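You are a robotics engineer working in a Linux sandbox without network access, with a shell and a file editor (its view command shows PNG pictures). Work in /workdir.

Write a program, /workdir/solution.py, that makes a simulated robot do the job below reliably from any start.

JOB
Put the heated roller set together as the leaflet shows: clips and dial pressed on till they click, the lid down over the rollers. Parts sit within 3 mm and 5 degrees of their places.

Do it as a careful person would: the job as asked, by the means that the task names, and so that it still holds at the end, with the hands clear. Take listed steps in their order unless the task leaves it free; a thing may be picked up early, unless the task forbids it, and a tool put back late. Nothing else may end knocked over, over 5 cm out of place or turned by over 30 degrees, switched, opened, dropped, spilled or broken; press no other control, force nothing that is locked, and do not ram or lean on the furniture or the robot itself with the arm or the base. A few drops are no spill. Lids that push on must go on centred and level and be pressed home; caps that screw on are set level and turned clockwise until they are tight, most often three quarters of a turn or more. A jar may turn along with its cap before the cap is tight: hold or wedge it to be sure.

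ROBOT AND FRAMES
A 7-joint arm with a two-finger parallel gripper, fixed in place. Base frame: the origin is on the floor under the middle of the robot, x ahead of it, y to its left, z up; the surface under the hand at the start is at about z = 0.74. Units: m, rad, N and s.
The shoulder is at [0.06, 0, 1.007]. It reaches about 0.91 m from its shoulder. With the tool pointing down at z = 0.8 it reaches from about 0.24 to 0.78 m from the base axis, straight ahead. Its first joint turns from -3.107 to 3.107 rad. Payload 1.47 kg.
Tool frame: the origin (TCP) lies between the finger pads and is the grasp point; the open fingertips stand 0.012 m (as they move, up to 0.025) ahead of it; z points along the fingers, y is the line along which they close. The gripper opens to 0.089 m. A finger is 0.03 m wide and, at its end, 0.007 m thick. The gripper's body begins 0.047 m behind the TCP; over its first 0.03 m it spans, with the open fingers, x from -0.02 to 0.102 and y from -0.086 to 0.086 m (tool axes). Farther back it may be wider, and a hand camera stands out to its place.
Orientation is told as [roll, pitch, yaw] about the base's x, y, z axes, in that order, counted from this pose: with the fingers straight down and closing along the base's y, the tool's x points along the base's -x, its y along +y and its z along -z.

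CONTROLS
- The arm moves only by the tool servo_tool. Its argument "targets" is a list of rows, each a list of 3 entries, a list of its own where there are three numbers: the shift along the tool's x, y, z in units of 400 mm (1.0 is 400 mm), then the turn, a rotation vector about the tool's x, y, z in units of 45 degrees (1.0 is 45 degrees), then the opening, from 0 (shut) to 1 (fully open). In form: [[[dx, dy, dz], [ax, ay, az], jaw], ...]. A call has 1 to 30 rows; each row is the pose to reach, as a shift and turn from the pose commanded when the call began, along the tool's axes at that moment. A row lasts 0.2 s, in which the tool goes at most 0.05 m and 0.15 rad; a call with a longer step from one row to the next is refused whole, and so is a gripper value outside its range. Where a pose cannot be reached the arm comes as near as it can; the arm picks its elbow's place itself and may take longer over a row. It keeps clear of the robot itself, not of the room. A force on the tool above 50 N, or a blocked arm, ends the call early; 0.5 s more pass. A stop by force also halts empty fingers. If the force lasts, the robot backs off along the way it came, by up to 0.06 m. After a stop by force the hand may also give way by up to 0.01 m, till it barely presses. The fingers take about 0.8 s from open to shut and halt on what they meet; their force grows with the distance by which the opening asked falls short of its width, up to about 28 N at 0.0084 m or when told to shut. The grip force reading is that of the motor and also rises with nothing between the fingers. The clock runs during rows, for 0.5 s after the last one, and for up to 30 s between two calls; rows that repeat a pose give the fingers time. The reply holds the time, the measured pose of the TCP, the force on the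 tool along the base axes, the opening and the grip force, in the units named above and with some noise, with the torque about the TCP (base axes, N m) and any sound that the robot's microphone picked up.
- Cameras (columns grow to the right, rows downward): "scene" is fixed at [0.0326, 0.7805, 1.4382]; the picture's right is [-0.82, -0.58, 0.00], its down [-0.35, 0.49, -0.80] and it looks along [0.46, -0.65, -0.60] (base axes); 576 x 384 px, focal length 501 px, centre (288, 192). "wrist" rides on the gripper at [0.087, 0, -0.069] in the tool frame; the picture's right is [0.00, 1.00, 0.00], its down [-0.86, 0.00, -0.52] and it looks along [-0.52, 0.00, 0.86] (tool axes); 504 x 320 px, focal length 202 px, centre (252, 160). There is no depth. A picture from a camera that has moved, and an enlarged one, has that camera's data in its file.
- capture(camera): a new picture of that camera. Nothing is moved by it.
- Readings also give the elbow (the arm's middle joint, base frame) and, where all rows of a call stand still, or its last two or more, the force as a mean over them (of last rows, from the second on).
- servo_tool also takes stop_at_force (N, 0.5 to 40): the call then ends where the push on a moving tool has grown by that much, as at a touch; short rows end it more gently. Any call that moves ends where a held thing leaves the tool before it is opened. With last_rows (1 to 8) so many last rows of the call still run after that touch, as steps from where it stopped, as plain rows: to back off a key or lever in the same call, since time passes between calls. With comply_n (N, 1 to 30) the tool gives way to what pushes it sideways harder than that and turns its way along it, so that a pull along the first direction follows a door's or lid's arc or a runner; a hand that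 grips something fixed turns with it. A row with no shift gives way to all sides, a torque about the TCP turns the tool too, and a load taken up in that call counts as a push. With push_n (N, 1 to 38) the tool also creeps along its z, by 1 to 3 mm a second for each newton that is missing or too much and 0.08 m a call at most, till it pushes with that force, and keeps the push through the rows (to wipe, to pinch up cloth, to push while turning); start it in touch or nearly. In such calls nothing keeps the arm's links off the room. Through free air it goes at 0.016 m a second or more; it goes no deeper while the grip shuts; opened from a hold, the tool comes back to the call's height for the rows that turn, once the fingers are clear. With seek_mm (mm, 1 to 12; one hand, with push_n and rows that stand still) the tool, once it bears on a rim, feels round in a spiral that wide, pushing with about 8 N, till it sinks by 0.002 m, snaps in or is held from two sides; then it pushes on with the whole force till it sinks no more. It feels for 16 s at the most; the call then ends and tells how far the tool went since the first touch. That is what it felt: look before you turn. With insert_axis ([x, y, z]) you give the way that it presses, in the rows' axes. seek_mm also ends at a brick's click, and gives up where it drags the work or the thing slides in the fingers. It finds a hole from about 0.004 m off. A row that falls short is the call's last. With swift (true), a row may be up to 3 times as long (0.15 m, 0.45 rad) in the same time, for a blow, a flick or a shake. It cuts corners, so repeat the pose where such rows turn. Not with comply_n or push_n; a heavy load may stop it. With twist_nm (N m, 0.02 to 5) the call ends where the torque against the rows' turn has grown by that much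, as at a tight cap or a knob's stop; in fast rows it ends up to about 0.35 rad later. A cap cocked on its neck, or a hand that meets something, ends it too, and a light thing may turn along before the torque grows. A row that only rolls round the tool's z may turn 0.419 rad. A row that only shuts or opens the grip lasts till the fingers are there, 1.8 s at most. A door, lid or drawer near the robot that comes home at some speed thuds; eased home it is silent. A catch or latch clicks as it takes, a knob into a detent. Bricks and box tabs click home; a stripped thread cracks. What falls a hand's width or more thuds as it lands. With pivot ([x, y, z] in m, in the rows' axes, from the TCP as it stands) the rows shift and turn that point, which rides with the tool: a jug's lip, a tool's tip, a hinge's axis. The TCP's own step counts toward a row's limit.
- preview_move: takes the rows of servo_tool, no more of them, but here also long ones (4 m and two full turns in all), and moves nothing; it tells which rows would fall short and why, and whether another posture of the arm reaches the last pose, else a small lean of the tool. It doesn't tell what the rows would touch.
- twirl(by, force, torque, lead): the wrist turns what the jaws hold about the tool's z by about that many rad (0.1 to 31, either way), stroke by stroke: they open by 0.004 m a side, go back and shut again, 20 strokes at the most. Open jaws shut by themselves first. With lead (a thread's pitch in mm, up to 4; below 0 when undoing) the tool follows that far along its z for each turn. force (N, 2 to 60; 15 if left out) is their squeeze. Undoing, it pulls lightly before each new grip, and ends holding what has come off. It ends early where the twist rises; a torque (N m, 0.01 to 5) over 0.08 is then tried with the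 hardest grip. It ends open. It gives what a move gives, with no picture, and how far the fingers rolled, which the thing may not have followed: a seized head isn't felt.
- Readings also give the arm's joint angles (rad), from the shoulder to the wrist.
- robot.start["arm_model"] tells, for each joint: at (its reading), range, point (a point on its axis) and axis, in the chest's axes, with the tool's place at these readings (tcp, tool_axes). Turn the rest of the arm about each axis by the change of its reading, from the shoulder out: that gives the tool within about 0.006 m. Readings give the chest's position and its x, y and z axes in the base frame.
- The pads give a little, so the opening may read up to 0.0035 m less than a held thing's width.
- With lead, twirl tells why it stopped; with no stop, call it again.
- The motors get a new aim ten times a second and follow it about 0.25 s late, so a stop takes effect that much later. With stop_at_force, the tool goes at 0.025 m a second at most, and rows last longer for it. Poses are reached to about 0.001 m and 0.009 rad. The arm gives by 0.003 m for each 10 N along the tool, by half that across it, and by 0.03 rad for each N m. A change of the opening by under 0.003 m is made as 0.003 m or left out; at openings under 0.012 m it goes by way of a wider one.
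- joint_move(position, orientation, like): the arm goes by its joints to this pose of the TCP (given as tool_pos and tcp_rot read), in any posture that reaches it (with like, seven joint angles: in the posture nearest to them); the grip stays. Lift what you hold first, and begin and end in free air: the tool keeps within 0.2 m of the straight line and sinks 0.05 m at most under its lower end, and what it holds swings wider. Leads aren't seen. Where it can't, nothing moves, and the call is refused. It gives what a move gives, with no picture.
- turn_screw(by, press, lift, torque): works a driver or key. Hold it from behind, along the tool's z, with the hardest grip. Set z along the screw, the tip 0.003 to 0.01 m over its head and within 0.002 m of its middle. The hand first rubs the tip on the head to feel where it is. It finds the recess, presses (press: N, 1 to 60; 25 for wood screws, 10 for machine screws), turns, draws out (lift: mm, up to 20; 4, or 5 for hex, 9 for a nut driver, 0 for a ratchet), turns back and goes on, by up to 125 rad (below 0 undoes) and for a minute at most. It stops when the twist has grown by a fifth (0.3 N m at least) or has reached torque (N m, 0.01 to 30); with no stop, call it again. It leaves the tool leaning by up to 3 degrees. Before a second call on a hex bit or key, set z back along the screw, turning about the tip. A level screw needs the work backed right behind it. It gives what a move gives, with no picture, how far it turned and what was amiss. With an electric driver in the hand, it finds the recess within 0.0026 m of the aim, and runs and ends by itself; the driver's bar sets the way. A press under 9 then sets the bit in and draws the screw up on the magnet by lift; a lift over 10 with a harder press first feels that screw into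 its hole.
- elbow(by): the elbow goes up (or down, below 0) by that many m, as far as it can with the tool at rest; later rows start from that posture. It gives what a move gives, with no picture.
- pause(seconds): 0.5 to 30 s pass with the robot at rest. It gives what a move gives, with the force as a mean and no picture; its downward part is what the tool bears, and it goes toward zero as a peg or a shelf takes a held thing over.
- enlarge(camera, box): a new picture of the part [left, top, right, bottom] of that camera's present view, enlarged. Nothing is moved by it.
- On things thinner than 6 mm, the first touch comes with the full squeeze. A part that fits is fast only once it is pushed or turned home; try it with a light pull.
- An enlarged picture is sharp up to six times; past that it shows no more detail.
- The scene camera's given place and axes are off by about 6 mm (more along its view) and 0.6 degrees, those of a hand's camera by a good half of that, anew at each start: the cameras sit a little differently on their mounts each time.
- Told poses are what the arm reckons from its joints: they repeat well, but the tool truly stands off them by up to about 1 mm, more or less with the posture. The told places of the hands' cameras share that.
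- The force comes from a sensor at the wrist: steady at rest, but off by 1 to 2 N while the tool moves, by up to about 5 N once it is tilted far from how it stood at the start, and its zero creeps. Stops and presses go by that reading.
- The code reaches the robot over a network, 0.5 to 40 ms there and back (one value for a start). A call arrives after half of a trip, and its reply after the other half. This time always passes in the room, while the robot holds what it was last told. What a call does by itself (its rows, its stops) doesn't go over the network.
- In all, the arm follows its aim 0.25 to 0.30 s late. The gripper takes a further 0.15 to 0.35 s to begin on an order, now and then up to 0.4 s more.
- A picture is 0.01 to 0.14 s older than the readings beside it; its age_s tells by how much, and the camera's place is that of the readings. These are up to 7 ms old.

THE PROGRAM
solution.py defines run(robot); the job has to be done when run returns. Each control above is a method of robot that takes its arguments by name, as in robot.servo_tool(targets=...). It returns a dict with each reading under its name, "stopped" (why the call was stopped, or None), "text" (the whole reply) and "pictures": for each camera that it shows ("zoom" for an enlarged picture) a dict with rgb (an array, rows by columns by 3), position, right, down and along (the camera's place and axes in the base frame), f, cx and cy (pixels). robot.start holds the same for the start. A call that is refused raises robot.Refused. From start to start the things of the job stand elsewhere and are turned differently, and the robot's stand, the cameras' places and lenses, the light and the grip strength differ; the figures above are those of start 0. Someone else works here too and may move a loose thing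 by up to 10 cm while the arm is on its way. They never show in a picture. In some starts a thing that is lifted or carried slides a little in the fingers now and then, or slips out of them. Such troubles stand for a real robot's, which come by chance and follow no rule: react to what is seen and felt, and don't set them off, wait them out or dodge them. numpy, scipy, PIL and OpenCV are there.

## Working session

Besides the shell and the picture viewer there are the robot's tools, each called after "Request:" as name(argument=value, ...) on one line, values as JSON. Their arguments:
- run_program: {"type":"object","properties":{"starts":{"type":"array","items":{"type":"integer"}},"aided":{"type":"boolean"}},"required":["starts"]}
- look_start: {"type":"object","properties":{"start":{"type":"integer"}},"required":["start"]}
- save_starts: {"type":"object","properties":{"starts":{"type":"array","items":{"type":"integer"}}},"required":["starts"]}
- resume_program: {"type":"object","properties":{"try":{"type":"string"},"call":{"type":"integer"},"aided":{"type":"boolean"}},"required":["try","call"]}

Start 0 reads:
t: 0.0
tool_pos: [0.405, 0.2672, 1.0781]
tcp_rot: [0.0, -0.002, 0.0]
ft_force: [0.0, 0.0, 0.0]
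wrist_torque: [0.0, 0.0, 0.0]
opening: 0.0888
grip_force: 0.1
joint angles: [0.653, -0.145, 0.007, 1.88, 0.0, 1.405, -2.484]
elbow: [0.0669, 0.006, 1.3051]
chest position: [0.0001, 0.0002, 1.007]
chest axes: [[1.0, 0.0004, 0.0], [-0.0004, 1.0, 0.0], [0.0, 0.0, 1.0]]
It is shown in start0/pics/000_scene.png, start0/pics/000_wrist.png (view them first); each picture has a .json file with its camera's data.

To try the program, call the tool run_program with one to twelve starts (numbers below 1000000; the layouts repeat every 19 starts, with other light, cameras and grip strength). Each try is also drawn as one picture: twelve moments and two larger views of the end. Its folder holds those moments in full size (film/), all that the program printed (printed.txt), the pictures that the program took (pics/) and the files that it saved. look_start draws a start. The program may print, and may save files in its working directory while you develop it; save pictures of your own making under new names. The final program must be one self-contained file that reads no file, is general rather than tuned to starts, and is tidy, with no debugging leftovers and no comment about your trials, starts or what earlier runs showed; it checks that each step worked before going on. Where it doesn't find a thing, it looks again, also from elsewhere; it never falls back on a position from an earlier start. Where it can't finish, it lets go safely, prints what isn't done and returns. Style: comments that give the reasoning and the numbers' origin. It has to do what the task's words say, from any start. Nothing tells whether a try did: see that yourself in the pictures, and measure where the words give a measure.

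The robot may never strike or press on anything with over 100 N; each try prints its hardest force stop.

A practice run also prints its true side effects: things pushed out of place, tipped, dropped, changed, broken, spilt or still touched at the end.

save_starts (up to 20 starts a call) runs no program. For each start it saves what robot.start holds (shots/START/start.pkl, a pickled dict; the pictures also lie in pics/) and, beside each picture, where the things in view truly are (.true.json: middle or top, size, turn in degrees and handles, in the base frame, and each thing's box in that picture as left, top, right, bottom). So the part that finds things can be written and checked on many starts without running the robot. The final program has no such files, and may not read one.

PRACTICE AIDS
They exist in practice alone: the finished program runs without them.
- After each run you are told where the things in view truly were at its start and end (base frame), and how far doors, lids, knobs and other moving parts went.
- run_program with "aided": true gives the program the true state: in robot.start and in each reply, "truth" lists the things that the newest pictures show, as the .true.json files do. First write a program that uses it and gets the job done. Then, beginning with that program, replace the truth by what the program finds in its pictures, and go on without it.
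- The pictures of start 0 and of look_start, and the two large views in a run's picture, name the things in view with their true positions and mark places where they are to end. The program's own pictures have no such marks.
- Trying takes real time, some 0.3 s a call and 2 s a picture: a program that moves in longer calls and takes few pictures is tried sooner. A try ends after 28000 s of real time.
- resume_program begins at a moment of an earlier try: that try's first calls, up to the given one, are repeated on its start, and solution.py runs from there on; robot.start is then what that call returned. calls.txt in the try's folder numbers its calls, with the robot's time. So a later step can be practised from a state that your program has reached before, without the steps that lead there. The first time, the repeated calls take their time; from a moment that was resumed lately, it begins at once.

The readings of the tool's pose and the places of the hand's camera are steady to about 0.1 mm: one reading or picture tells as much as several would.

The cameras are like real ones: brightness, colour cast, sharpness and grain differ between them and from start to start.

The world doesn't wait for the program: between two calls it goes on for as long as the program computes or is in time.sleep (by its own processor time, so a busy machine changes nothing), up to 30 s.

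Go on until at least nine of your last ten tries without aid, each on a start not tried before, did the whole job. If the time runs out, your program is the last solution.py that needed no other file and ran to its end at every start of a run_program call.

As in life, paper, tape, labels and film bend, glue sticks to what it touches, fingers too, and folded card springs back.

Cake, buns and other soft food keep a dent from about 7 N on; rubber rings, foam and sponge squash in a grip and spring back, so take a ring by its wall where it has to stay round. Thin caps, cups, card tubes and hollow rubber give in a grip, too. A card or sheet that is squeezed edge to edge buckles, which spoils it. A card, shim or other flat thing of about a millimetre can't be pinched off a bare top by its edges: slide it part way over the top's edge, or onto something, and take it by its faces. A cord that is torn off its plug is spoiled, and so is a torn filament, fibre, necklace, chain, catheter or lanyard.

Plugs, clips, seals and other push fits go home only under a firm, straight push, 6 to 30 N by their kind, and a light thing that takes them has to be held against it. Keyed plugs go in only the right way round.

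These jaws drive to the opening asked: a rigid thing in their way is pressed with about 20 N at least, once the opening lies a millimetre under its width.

```bash
cd /workdir; ls -laR . | head -50; cat start0/pics/*.json; nproc; free -g; python3 -c "import cv2, scipy, numpy; print(cv2.__version__, scipy.__version__, numpy.__version__)"
```

```text
.:
total 16
drwxr-xr-x  4 agent agent 4096 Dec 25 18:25 .
drwxr-xr-x 22 root  root  4096 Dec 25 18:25 ..
drwxr-xr-x  2 agent agent 4096 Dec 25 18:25 pics
drwxr-xr-x  3 agent agent 4096 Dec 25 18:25 start0

./pics:
total 8
drwxr-xr-x 2 agent agent 4096 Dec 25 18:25 .
drwxr-xr-x 4 agent agent 4096 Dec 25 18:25 ..

./start0:
total 12
drwxr-xr-x 3 agent agent 4096 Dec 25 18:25 .
drwxr-xr-x 4 agent agent 4096 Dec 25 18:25 ..
drwxr-xr-x 2 agent agent 4096 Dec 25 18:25 pics

./start0/pics:
total 580
drwxr-xr-x 2 agent agent   4096 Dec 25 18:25 .
drwxr-xr-x 3 agent agent   4096 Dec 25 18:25 ..
-rw-r--r-- 1 agent agent    197 Jan  1  1970 000_scene.json
-rw-r--r-- 1 agent agent 354499 Jan  1  1970 000_scene.png
-rw-r--r-- 1 agent agent    192 Jan  1  1970 000_wrist.json
-rw-r--r-- 1 agent agent 220244 Jan  1  1970 000_wrist.png
{"position": [0.0326, 0.7805, 1.4382], "right": [-0.8172, -0.5764, 0.0], "down": [-0.3487, 0.4944, -0.7962], "along": [0.4589, -0.6506, -0.605], "f": 500.6, "cx": 288.0, "cy": 192.0, "age_s": 0.11}{"position": [0.318, 0.2682, 1.1469], "right": [-0.0001, 1.0, 0.0004], "down": [0.8544, -0.0, 0.5196], "along": [0.5196, 0.0004, -0.8544], "f": 202.1, "cx": 252.0, "cy": 160.0, "age_s": 0.054}2
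               total        used        free      shared  buff/cache   available
Mem:               3           0           3           0           0           3
Swap:              0           0           0
4.12.0 1.16.1 2.3.5
```

View /workdir/start0/pics/000_scene.png

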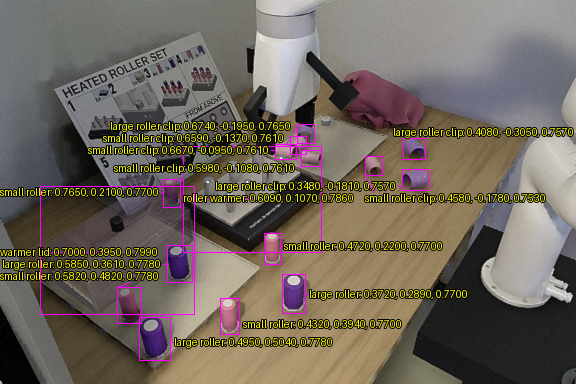

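View /workdir/start0/pics/000_wrist.png

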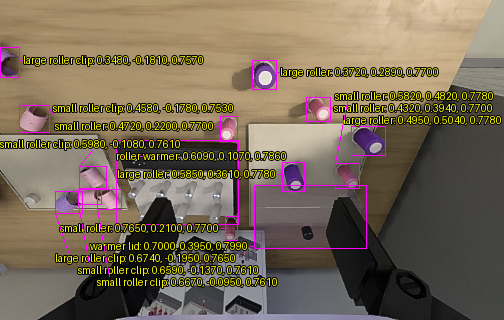

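Request:
save_starts(starts=[0,1,2,3,4,5,6,7,8,9,10,11,12,13,14,15,16,17,18])

```text
shots/0: start.pkl, pics/000_scene.true.json, pics/000_wrist.true.json
shots/1: start.pkl, pics/000_scene.true.json, pics/000_wrist.true.json
shots/2: start.pkl, pics/000_scene.true.json, pics/000_wrist.true.json
shots/3: start.pkl, pics/000_scene.true.json, pics/000_wrist.true.json
shots/4: start.pkl, pics/000_scene.true.json, pics/000_wrist.true.json
shots/5: start.pkl, pics/000_scene.true.json, pics/000_wrist.true.json
shots/6: start.pkl, pics/000_scene.true.json, pics/000_wrist.true.json
shots/7: start.pkl, pics/000_scene.true.json, pics/000_wrist.true.json
shots/8: start.pkl, pics/000_scene.true.json, pics/000_wrist.true.json
shots/9: start.pkl, pics/000_scene.true.json, pics/000_wrist.true.json
shots/10: start.pkl, pics/000_scene.true.json, pics/000_wrist.true.json
shots/11: start.pkl, pics/000_scene.true.json, pics/000_wrist.true.json
shots/12: start.pkl, pics/000_scene.true.json, pics/000_wrist.true.json
shots/13: start.pkl, pics/000_scene.true.json, pics/000_wrist.true.json
shots/14: start.pkl, pics/000_scene.true.json, pics/000_wrist.true.json
shots/15: start.pkl, pics/000_scene.true.json, pics/000_wrist.true.json
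shots/16: start.pkl, pics/000_scene.true.json, pics/000_wrist.true.json
shots/17: start.pkl, pics/000_scene.true.json, pics/000_wrist.true.json
shots/18: start.pkl, pics/000_scene.true.json, pics/000_wrist.true.json
```

Request:
look_start(start=1)

```text
t: 0.0
tool_pos: [0.3693, -0.0436, 1.0987]
tcp_rot: [0.002, 0.002, -0.002]
ft_force: [0.0, 0.0, 0.0]
wrist_torque: [0.0, 0.0, 0.0]
opening: 0.0887
grip_force: 0.1
joint angles: [-1.885, -1.288, 0.717, 2.061, 0.82, 2.105, 1.997]
elbow: [0.1759, 0.247, 1.1268]
chest position: [0.0, -0.0001, 1.0069]
chest axes: [[1.0, 0.0004, 0.0], [-0.0004, 1.0, 0.0], [0.0, 0.0, 1.0]]
pictures: runs/002_start1/pics/000_scene.png, runs/002_start1/pics/000_wrist.png
```

```bash
cd /workdir; ls -R shots/0 runs; python3 -c "
import json
d=json.load(open('shots/0/pics/000_scene.true.json'))
for x in (d if isinstance(d,list) else d.items()): print(x)
import pickle
s=pickle.load(open('shots/0/start.pkl','rb'))
for k,v in s.items():
    if k!='pictures': print(k,v)
"
```

```text
runs:
002_start1

runs/002_start1:
pics

runs/002_start1/pics:
000_scene.json
000_scene.png
000_wrist.json
000_wrist.png

shots/0:
pics
start.pkl

shots/0/pics:
000_scene.json
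000_scene.png
000_scene.true.json
000_wrist.json
000_wrist.png
000_wrist.true.json
('time_s', 0.0)
('things', [{'name': 'roller warmer', 'centre': [0.609, 0.107, 0.786], 'size': [0.254, 0.195, 0.092], 'yaw': -92.0, 'tilt': 0, 'foot_top_z': [0.74, 0.832], 'box': [183, 146, 321, 252]}, {'name': 'large roller', 'centre': [0.495, 0.504, 0.778], 'size': [0.042, 0.042, 0.06], 'yaw': 72.0, 'tilt': 0, 'foot_top_z': [0.748, 0.808], 'box': [139, 317, 170, 360]}, {'name': 'large roller', 'centre': [0.372, 0.289, 0.77], 'size': [0.042, 0.042, 0.06], 'yaw': -129.0, 'tilt': 0, 'foot_top_z': [0.74, 0.8], 'box': [282, 274, 305, 313]}, {'name': 'large roller', 'centre': [0.585, 0.361, 0.778], 'size': [0.042, 0.042, 0.06], 'yaw': 69.0, 'tilt': 0, 'foot_top_z': [0.748, 0.808], 'box': [167, 245, 192, 282]}, {'name': 'small roller', 'centre': [0.432, 0.394, 0.77], 'size': [0.032, 0.032, 0.06], 'yaw': 29.0, 'tilt': 0, 'foot_top_z': [0.74, 0.8], 'box': [220, 298, 239, 334]}, {'name': 'small roller', 'centre': [0.472, 0.22, 0.77], 'size': [0.032, 0.032, 0.06], 'yaw': 22.0, 'tilt': 0, 'foot_top_z': [0.74, 0.8], 'box': [264, 233, 280, 264]}, {'name': 'small roller', 'centre': [0.582, 0.482, 0.778], 'size': [0.032, 0.032, 0.06], 'yaw': -44.0, 'tilt': 0, 'foot_top_z': [0.748, 0.808], 'box': [117, 287, 141, 323]}, {'name': 'small roller', 'centre': [0.765, 0.21, 0.77], 'size': [0.032, 0.032, 0.06], 'yaw': 72.0, 'tilt': 0, 'foot_top_z': [0.74, 0.8], 'box': [163, 179, 180, 207]}, {'name': 'warmer lid', 'centre': [0.7, 0.395, 0.799], 'size': [0.242, 0.14, 0.102], 'yaw': -90.0, 'tilt': 0, 'foot_top_z': [0.748, 0.85], 'box': [40, 186, 194, 314]}, {'name': 'large roller clip', 'centre': [0.348, -0.181, 0.757], 'size': [0.042, 0.034, 0.044], 'yaw': -33.0, 'tilt': 90, 'foot_top_z': [0.74, 0.774], 'box': [402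, 169, 428, 190]}, {'name': 'large roller clip', 'centre': [0.408, -0.305, 0.757], 'size': [0.042, 0.034, 0.044], 'yaw': 49.0, 'tilt': 90, 'foot_top_z': [0.74, 0.774], 'box': [403, 138, 425, 159]}, {'name': 'large roller clip', 'centre': [0.674, -0.195, 0.765], 'size': [0.042, 0.034, 0.044], 'yaw': 29.0, 'tilt': 90, 'foot_top_z': [0.748, 0.782], 'box': [297, 124, 314, 143]}, {'name': 'small roller clip', 'centre': [0.458, -0.178, 0.753], 'size': [0.032, 0.026, 0.044], 'yaw': -138.0, 'tilt': 90, 'foot_top_z': [0.74, 0.766], 'box': [365, 156, 382, 175]}, {'name': 'small roller clip', 'centre': [0.598, -0.108, 0.761], 'size': [0.032, 0.026, 0.044], 'yaw': -72.0, 'tilt': 90, 'foot_top_z': [0.748, 0.774], 'box': [301, 150, 321, 166]}, {'name': 'small roller clip', 'centre': [0.659, -0.137, 0.761], 'size': [0.032, 0.026, 0.044], 'yaw': -168.0, 'tilt': 90, 'foot_top_z': [0.748, 0.774], 'box': [290, 136, 306, 154]}, {'name': 'small roller clip', 'centre': [0.667, -0.095, 0.761], 'size': [0.032, 0.026, 0.044], 'yaw': 105.0, 'tilt': 90, 'foot_top_z': [0.748, 0.774], 'box': [275, 144, 296, 159]}])
stopped None
text t: 0.0
tool_pos: [0.405, 0.2672, 1.0781]
tcp_rot: [0.0, -0.002, 0.0]
ft_force: [0.0, 0.0, 0.0]
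wrist_torque: [0.0, 0.0, 0.0]
opening: 0.0888
grip_force: 0.1
joint angles: [0.653, -0.145, 0.007, 1.88, 0.0, 1.405, -2.484]
elbow: [0.0669, 0.006, 1.3051]
chest position: [0.0001, 0.0002, 1.007]
chest axes: [[1.0, 0.0004, 0.0], [-0.0004, 1.0, 0.0], [0.0, 0.0, 1.0]]
t 0.0
tool_pos [0.405, 0.2672, 1.0781]
tcp_rot [0.0, -0.002, 0.0]
ft_force [0.0, 0.0, 0.0]
wrist_torque [0.0, 0.0, 0.0]
opening 0.0888
grip_force 0.1
joint angles [0.653, -0.145, 0.007, 1.88, 0.0, 1.405, -2.484]
elbow [0.0669, 0.006, 1.3051]
chest position [0.0001, 0.0002, 1.007]
chest axes [[1.0, 0.0004, 0.0], [-0.0004, 1.0, 0.0], [0.0, 0.0, 1.0]]
arm_model {'at': [0.6524, -0.14504, 0.00628, 1.88024, 0.00035, 1.40516, -2.48343], 'range': [[-3.05433, 3.05433], [-2.02458, 2.05949], [-3.05433, 3.05433], [-0.05236, 3.15905], [-3.05433, 3.05433], [-1.65806, 3.10669], [-3.05433, 3.05433]], 'point': [[0.06, 0.0, 0.0], [0.06, 0.0, 0.0], [0.0264, -0.0257, 0.2899], [0.0674, 0.0061, 0.2975], [0.3447, 0.2207, 0.3179], [0.3447, 0.2207, 0.3179], [0.4049, 0.2672, 0.221]], 'axis': [[0.0, 0.0, 1.0], [-0.6071, 0.7947, 0.0], [-0.1148, -0.0877, 0.9895], [-0.612, 0.7908, -0.0009], [0.7803, 0.6037, -0.1637], [-0.612, 0.7909, -0.0006], [0.0013, 0.0003, -1.0]], 'slides': [False, False, False, False, False, False, False], 'tcp': [0.4051, 0.2672, 0.0712], 'tool_axes': [[-1.0, -0.0003, -0.0013], [-0.0003, 1.0, 0.0003], [0.0013, 0.0003, -1.0]]}
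```

View /workdir/runs/002_start1/pics/000_scene.png

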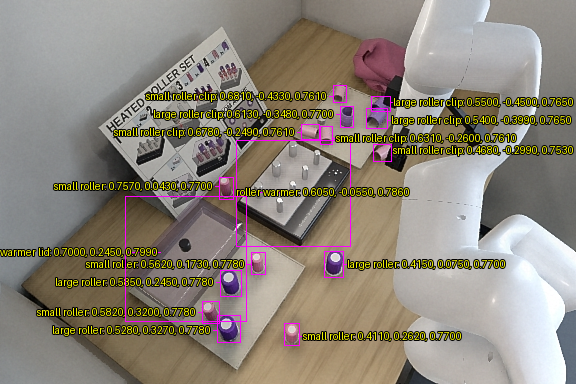

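```bash
cd /workdir; cat > solution.py <<'EOF'
import numpy as np
def run(robot):
    print(robot.start.get('truth'))
    for box in ([90,20,280,230],[100,90,196,154],[130,60,226,124],[170,25,266,89],[120,140,216,204],[190,80,286,144],[160,110,256,174],[235,135,355,250],[290,80,400,165],[120,190,250,330],[200,245,300,350]):
        r=robot.enlarge(camera='scene',box=box)
        print(r['text'], r['pictures']['zoom']['rgb'].shape)
EOF
python3 - <<'EOF'
from PIL import Image
ims=[Image.open(f'/workdir/shots/{i}/pics/000_scene.png') for i in range(19)]
for k in range(0,19,6):
    W=Image.new('RGB',(576*3,384*2))
    for j,im in enumerate(ims[k:k+6]):
        W.paste(im,((j%3)*576,(j//3)*384))
    W.save(f'/workdir/pics/scenes{k}.png')
EOF
```

```text
(no output)
```

Request:
run_program(starts=[1], aided=true)

```text
start 1: the program ran to its end; ended at 0 s after 11 calls; force stops 0; side effects: none; picture: runs/003_start1/film.png
truly, at the start (base frame, m): roller warmer middle [0.605, -0.055, 0.786], turned -90.0 degrees; large roller middle [0.528, 0.327, 0.778], turned 175.0 degrees; large roller middle [0.415, 0.075, 0.77], turned -124.0 degrees; large roller middle [0.585, 0.245, 0.778], turned -90.0 degrees; small roller middle [0.411, 0.262, 0.77], turned 171.0 degrees; small roller middle [0.562, 0.173, 0.778], turned -82.0 degrees; small roller middle [0.582, 0.32, 0.778], turned -90.0 degrees; small roller middle [0.757, 0.043, 0.77], turned -140.0 degrees; warmer lid middle [0.7, 0.245, 0.799], turned -90.0 degrees; large roller clip middle [0.54, -0.399, 0.765], turned 176.0 degrees; large roller clip middle [0.55, -0.45, 0.765], turned -10.0 degrees; large roller clip middle [0.613, -0.348, 0.77], turned -60.0 degrees; small roller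 clip middle [0.468, -0.299, 0.753], turned -21.0 degrees; small roller clip middle [0.678, -0.249, 0.761], turned 101.0 degrees; small roller clip middle [0.681, -0.433, 0.761], turned -165.0 degrees; small roller clip middle [0.631, -0.26, 0.761], turned -149.0 degrees
truly, at the end (base frame, m): roller warmer middle [0.605, -0.055, 0.786], turned -90.0 degrees; large roller middle [0.528, 0.327, 0.778], turned 175.0 degrees; large roller middle [0.415, 0.075, 0.77], turned -124.0 degrees; large roller middle [0.585, 0.245, 0.778], turned -90.0 degrees; small roller middle [0.411, 0.262, 0.77], turned 171.0 degrees; small roller middle [0.562, 0.173, 0.778], turned -82.0 degrees; small roller middle [0.582, 0.32, 0.778], turned -90.0 degrees; small roller middle [0.757, 0.043, 0.77], turned -140.0 degrees; warmer lid middle [0.7, 0.245, 0.799], turned -90.0 degrees; large roller clip middle [0.54, -0.399, 0.765], turned 176.0 degrees; large roller clip middle [0.55, -0.45, 0.765], turned -10.0 degrees; large roller clip middle [0.613, -0.348, 0.77], turned -60.0 degrees; small roller clip middle [0.468, -0.299, 0.753], turned -21.0 degrees; small roller clip middle [0.678, -0.249, 0.761], turned 101.0 degrees; small roller clip middle [0.681, -0.433, 0.761], turned -165.0 degrees; small roller clip middle [0.631, -0.26, 0.761], turned -149.0 degrees
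42, 0.042, 0.06], 'yaw': -90.0, 'tilt': 0, 'foot_top_z': [0.748, 0.808]}, {'name': 'small roller', 'centre': [0.411, 0.262, 0.77], 'size': [0.032, 0.032, 0.06], 'yaw': 171.0, 'tilt': 0, 'foot_top_z': [0.74, 0.8]}, {'name': 'small roller', 'centre': [0.562, 0.173, 0.778], 'size': [0.032, 0.032, 0.06], 'yaw': -82.0, 'tilt': 0, 'foot_top_z': [0.748, 0.808]}, {'name': 'small roller', 'centre': [0.582, 0.32, 0.778], 'size': [0.032, 0.032, 0.06], 'yaw': -90.0, 'tilt': 0, 'foot_top_z': [0.748, 0.808]}, {'name': 'small roller', 'centre': [0.757, 0.043, 0.77], 'size': [0.032, 0.032, 0.06], 'yaw': -140.0, 'tilt': 0, 'foot_top_z': [0.74, 0.8]}, {'name': 'warmer lid', 'centre': [0.7, 0.245, 0.799], 'size': [0.242, 0.14, 0.102], 'yaw': -90.0, 'tilt': 0, 'foot_top_z': [0.748, 0.85]}, {'name': 'large roller clip', 'centre': [0.54, -0.399, 0.765], 'size': [0.042, 0.034, 0.044], 'yaw': 176.0, 'tilt': 90, 'foot_top_z': [0.748, 0.782]}, {'name': 'large roller clip', 'centre': [0.55, -0.45, 0.765], 'size': [0.042, 0.034, 0.044], 'yaw': -10.0, 'tilt': 90, 'foot_top_z': [0.748, 0.782]}, {'name': 'large roller clip', 'centre': [0.613, -0.348, 0.77], 'size': [0.042, 0.034, 0.044], 'yaw': -60.0, 'tilt': 0, 'foot_top_z': [0.748, 0.792]}, {'name': 'small roller clip', 'centre': [0.468, -0.299, 0.753], 'size': [0.032, 0.026, 0.044], 'yaw': -21.0, 'tilt': 90, 'foot_top_z': [0.74, 0.766]}, {'name': 'small roller clip', 'centre': [0.678, -0.249, 0.761], 'size': [0.032, 0.026, 0.044], 'yaw': 101.0, 'tilt': 90, 'foot_top_z': [0.748, 0.774]}, {'name': 'small roller clip', 'centre': [0.681, -0.433, 0.761], 'size': [0.032, 0.026, 0.044], 'yaw': -165.0, 'tilt': 90, 'foot_top_z': [0.748, 0.774]}, {'name': 'small roller clip', 'centre': [0.631, -0.26, 0.761], 'size': [0.032, 0.026, 0.044], 'yaw': -149.0, 'tilt':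 90, 'foot_top_z': [0.748, 0.774]}]
1.83 times; it has an f, cx and cy of its own (384, 576, 3)
6.00 times; it has an f, cx and cy of its own (384, 576, 3)
6.00 times; it has an f, cx and cy of its own (384, 576, 3)
6.00 times; it has an f, cx and cy of its own (384, 576, 3)
6.00 times; it has an f, cx and cy of its own (384, 576, 3)
6.00 times; it has an f, cx and cy of its own (384, 576, 3)
6.00 times; it has an f, cx and cy of its own (384, 576, 3)
3.34 times; it has an f, cx and cy of its own (384, 576, 3)
4.52 times; it has an f, cx and cy of its own (384, 576, 3)
2.74 times; it has an f, cx and cy of its own (384, 576, 3)
3.66 times; it has an f, cx and cy of its own (384, 576, 3)
```

View /workdir/pics/scenes0.png

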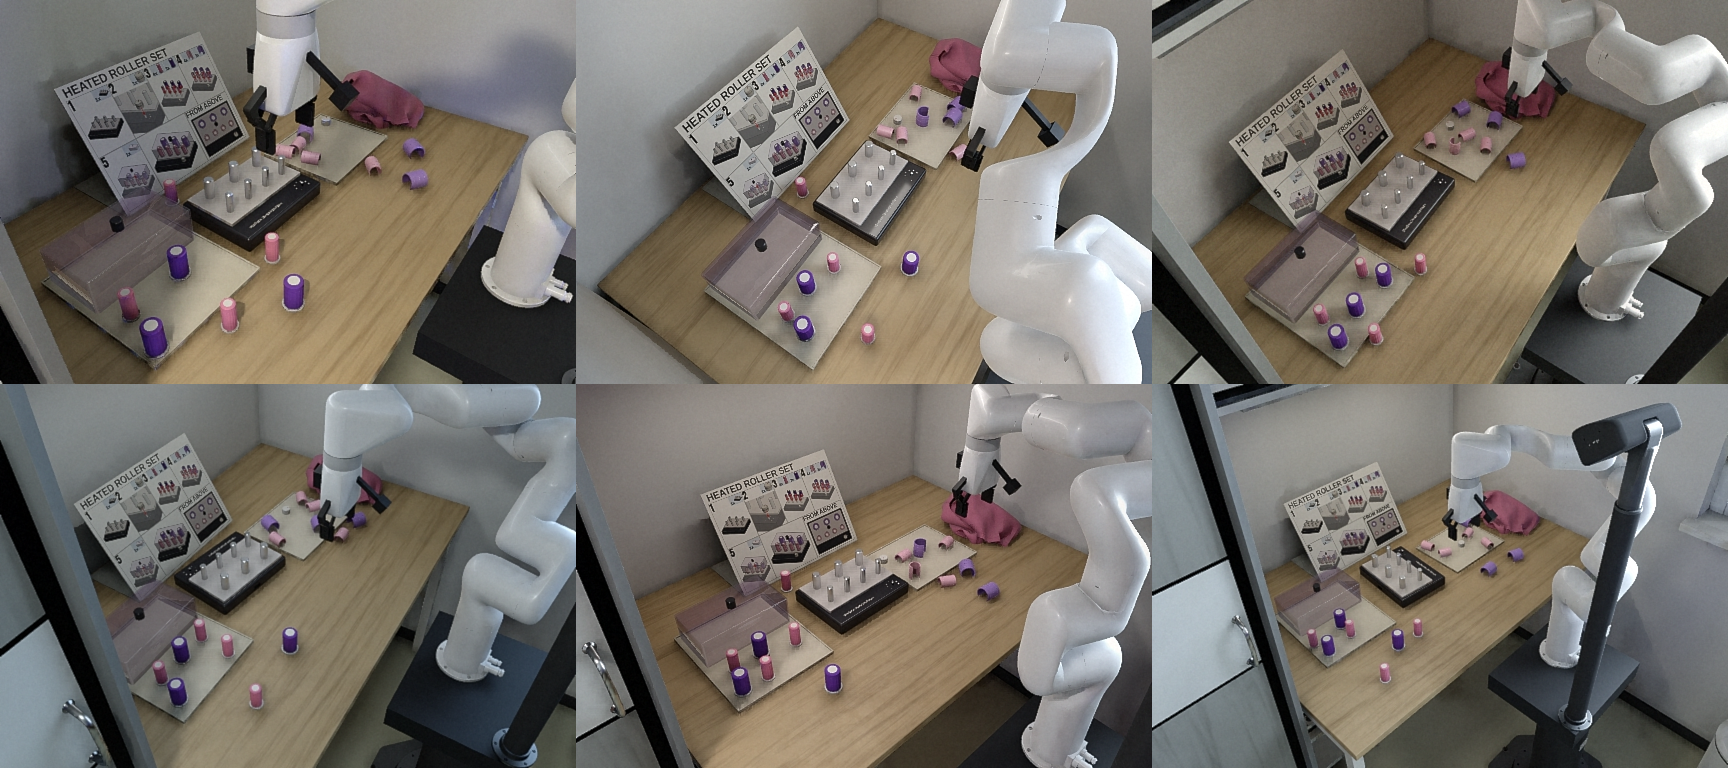

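```bash
cd /workdir; ls runs/003_start1 runs/003_start1/pics; cat runs/003_start1/calls.txt; cat > tile.py <<'EOF'
import sys
from PIL import Image
def tile(files,out,cols=3,scale=1):
    ims=[Image.open(f).convert('RGB') for f in files]
    w=max(i.width for i in ims);h=max(i.height for i in ims)
    rows=(len(ims)+cols-1)//cols
    W=Image.new('RGB',(w*cols,h*rows))
    for j,im in enumerate(ims): W.paste(im,((j%cols)*w,(j//cols)*h))
    if scale!=1: W=W.resize((int(W.width*scale),int(W.height*scale)),Image.LANCZOS)
    W.save(out)
if __name__=='__main__':
    tile(sys.argv[4:],sys.argv[1],int(sys.argv[2]),float(sys.argv[3]))
EOF
python3 tile.py pics/a.png 3 1 $(ls runs/003_start1/pics/*zoom*.png | head -9)
```

```text
runs/003_start1:
calls.txt
film
film.png
pics
printed.txt
solution.py

runs/003_start1/pics:
000_scene.json
000_scene.png
000_wrist.json
000_wrist.png
001_zoom.json
001_zoom.png
002_zoom.json
002_zoom.png
003_zoom.json
003_zoom.png
004_zoom.json
004_zoom.png
005_zoom.json
005_zoom.png
006_zoom.json
006_zoom.png
007_zoom.json
007_zoom.png
008_zoom.json
008_zoom.png
009_zoom.json
009_zoom.png
010_zoom.json
010_zoom.png
011_zoom.json
011_zoom.png
1 0.0 s enlarge
2 0.1 s enlarge
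3 0.1 s enlarge
4 0.1 s enlarge
5 0.2 s enlarge
6 0.2 s enlarge
7 0.2 s enlarge
8 0.3 s enlarge
9 0.3 s enlarge
10 0.3 s enlarge
11 0.4 s enlarge
```

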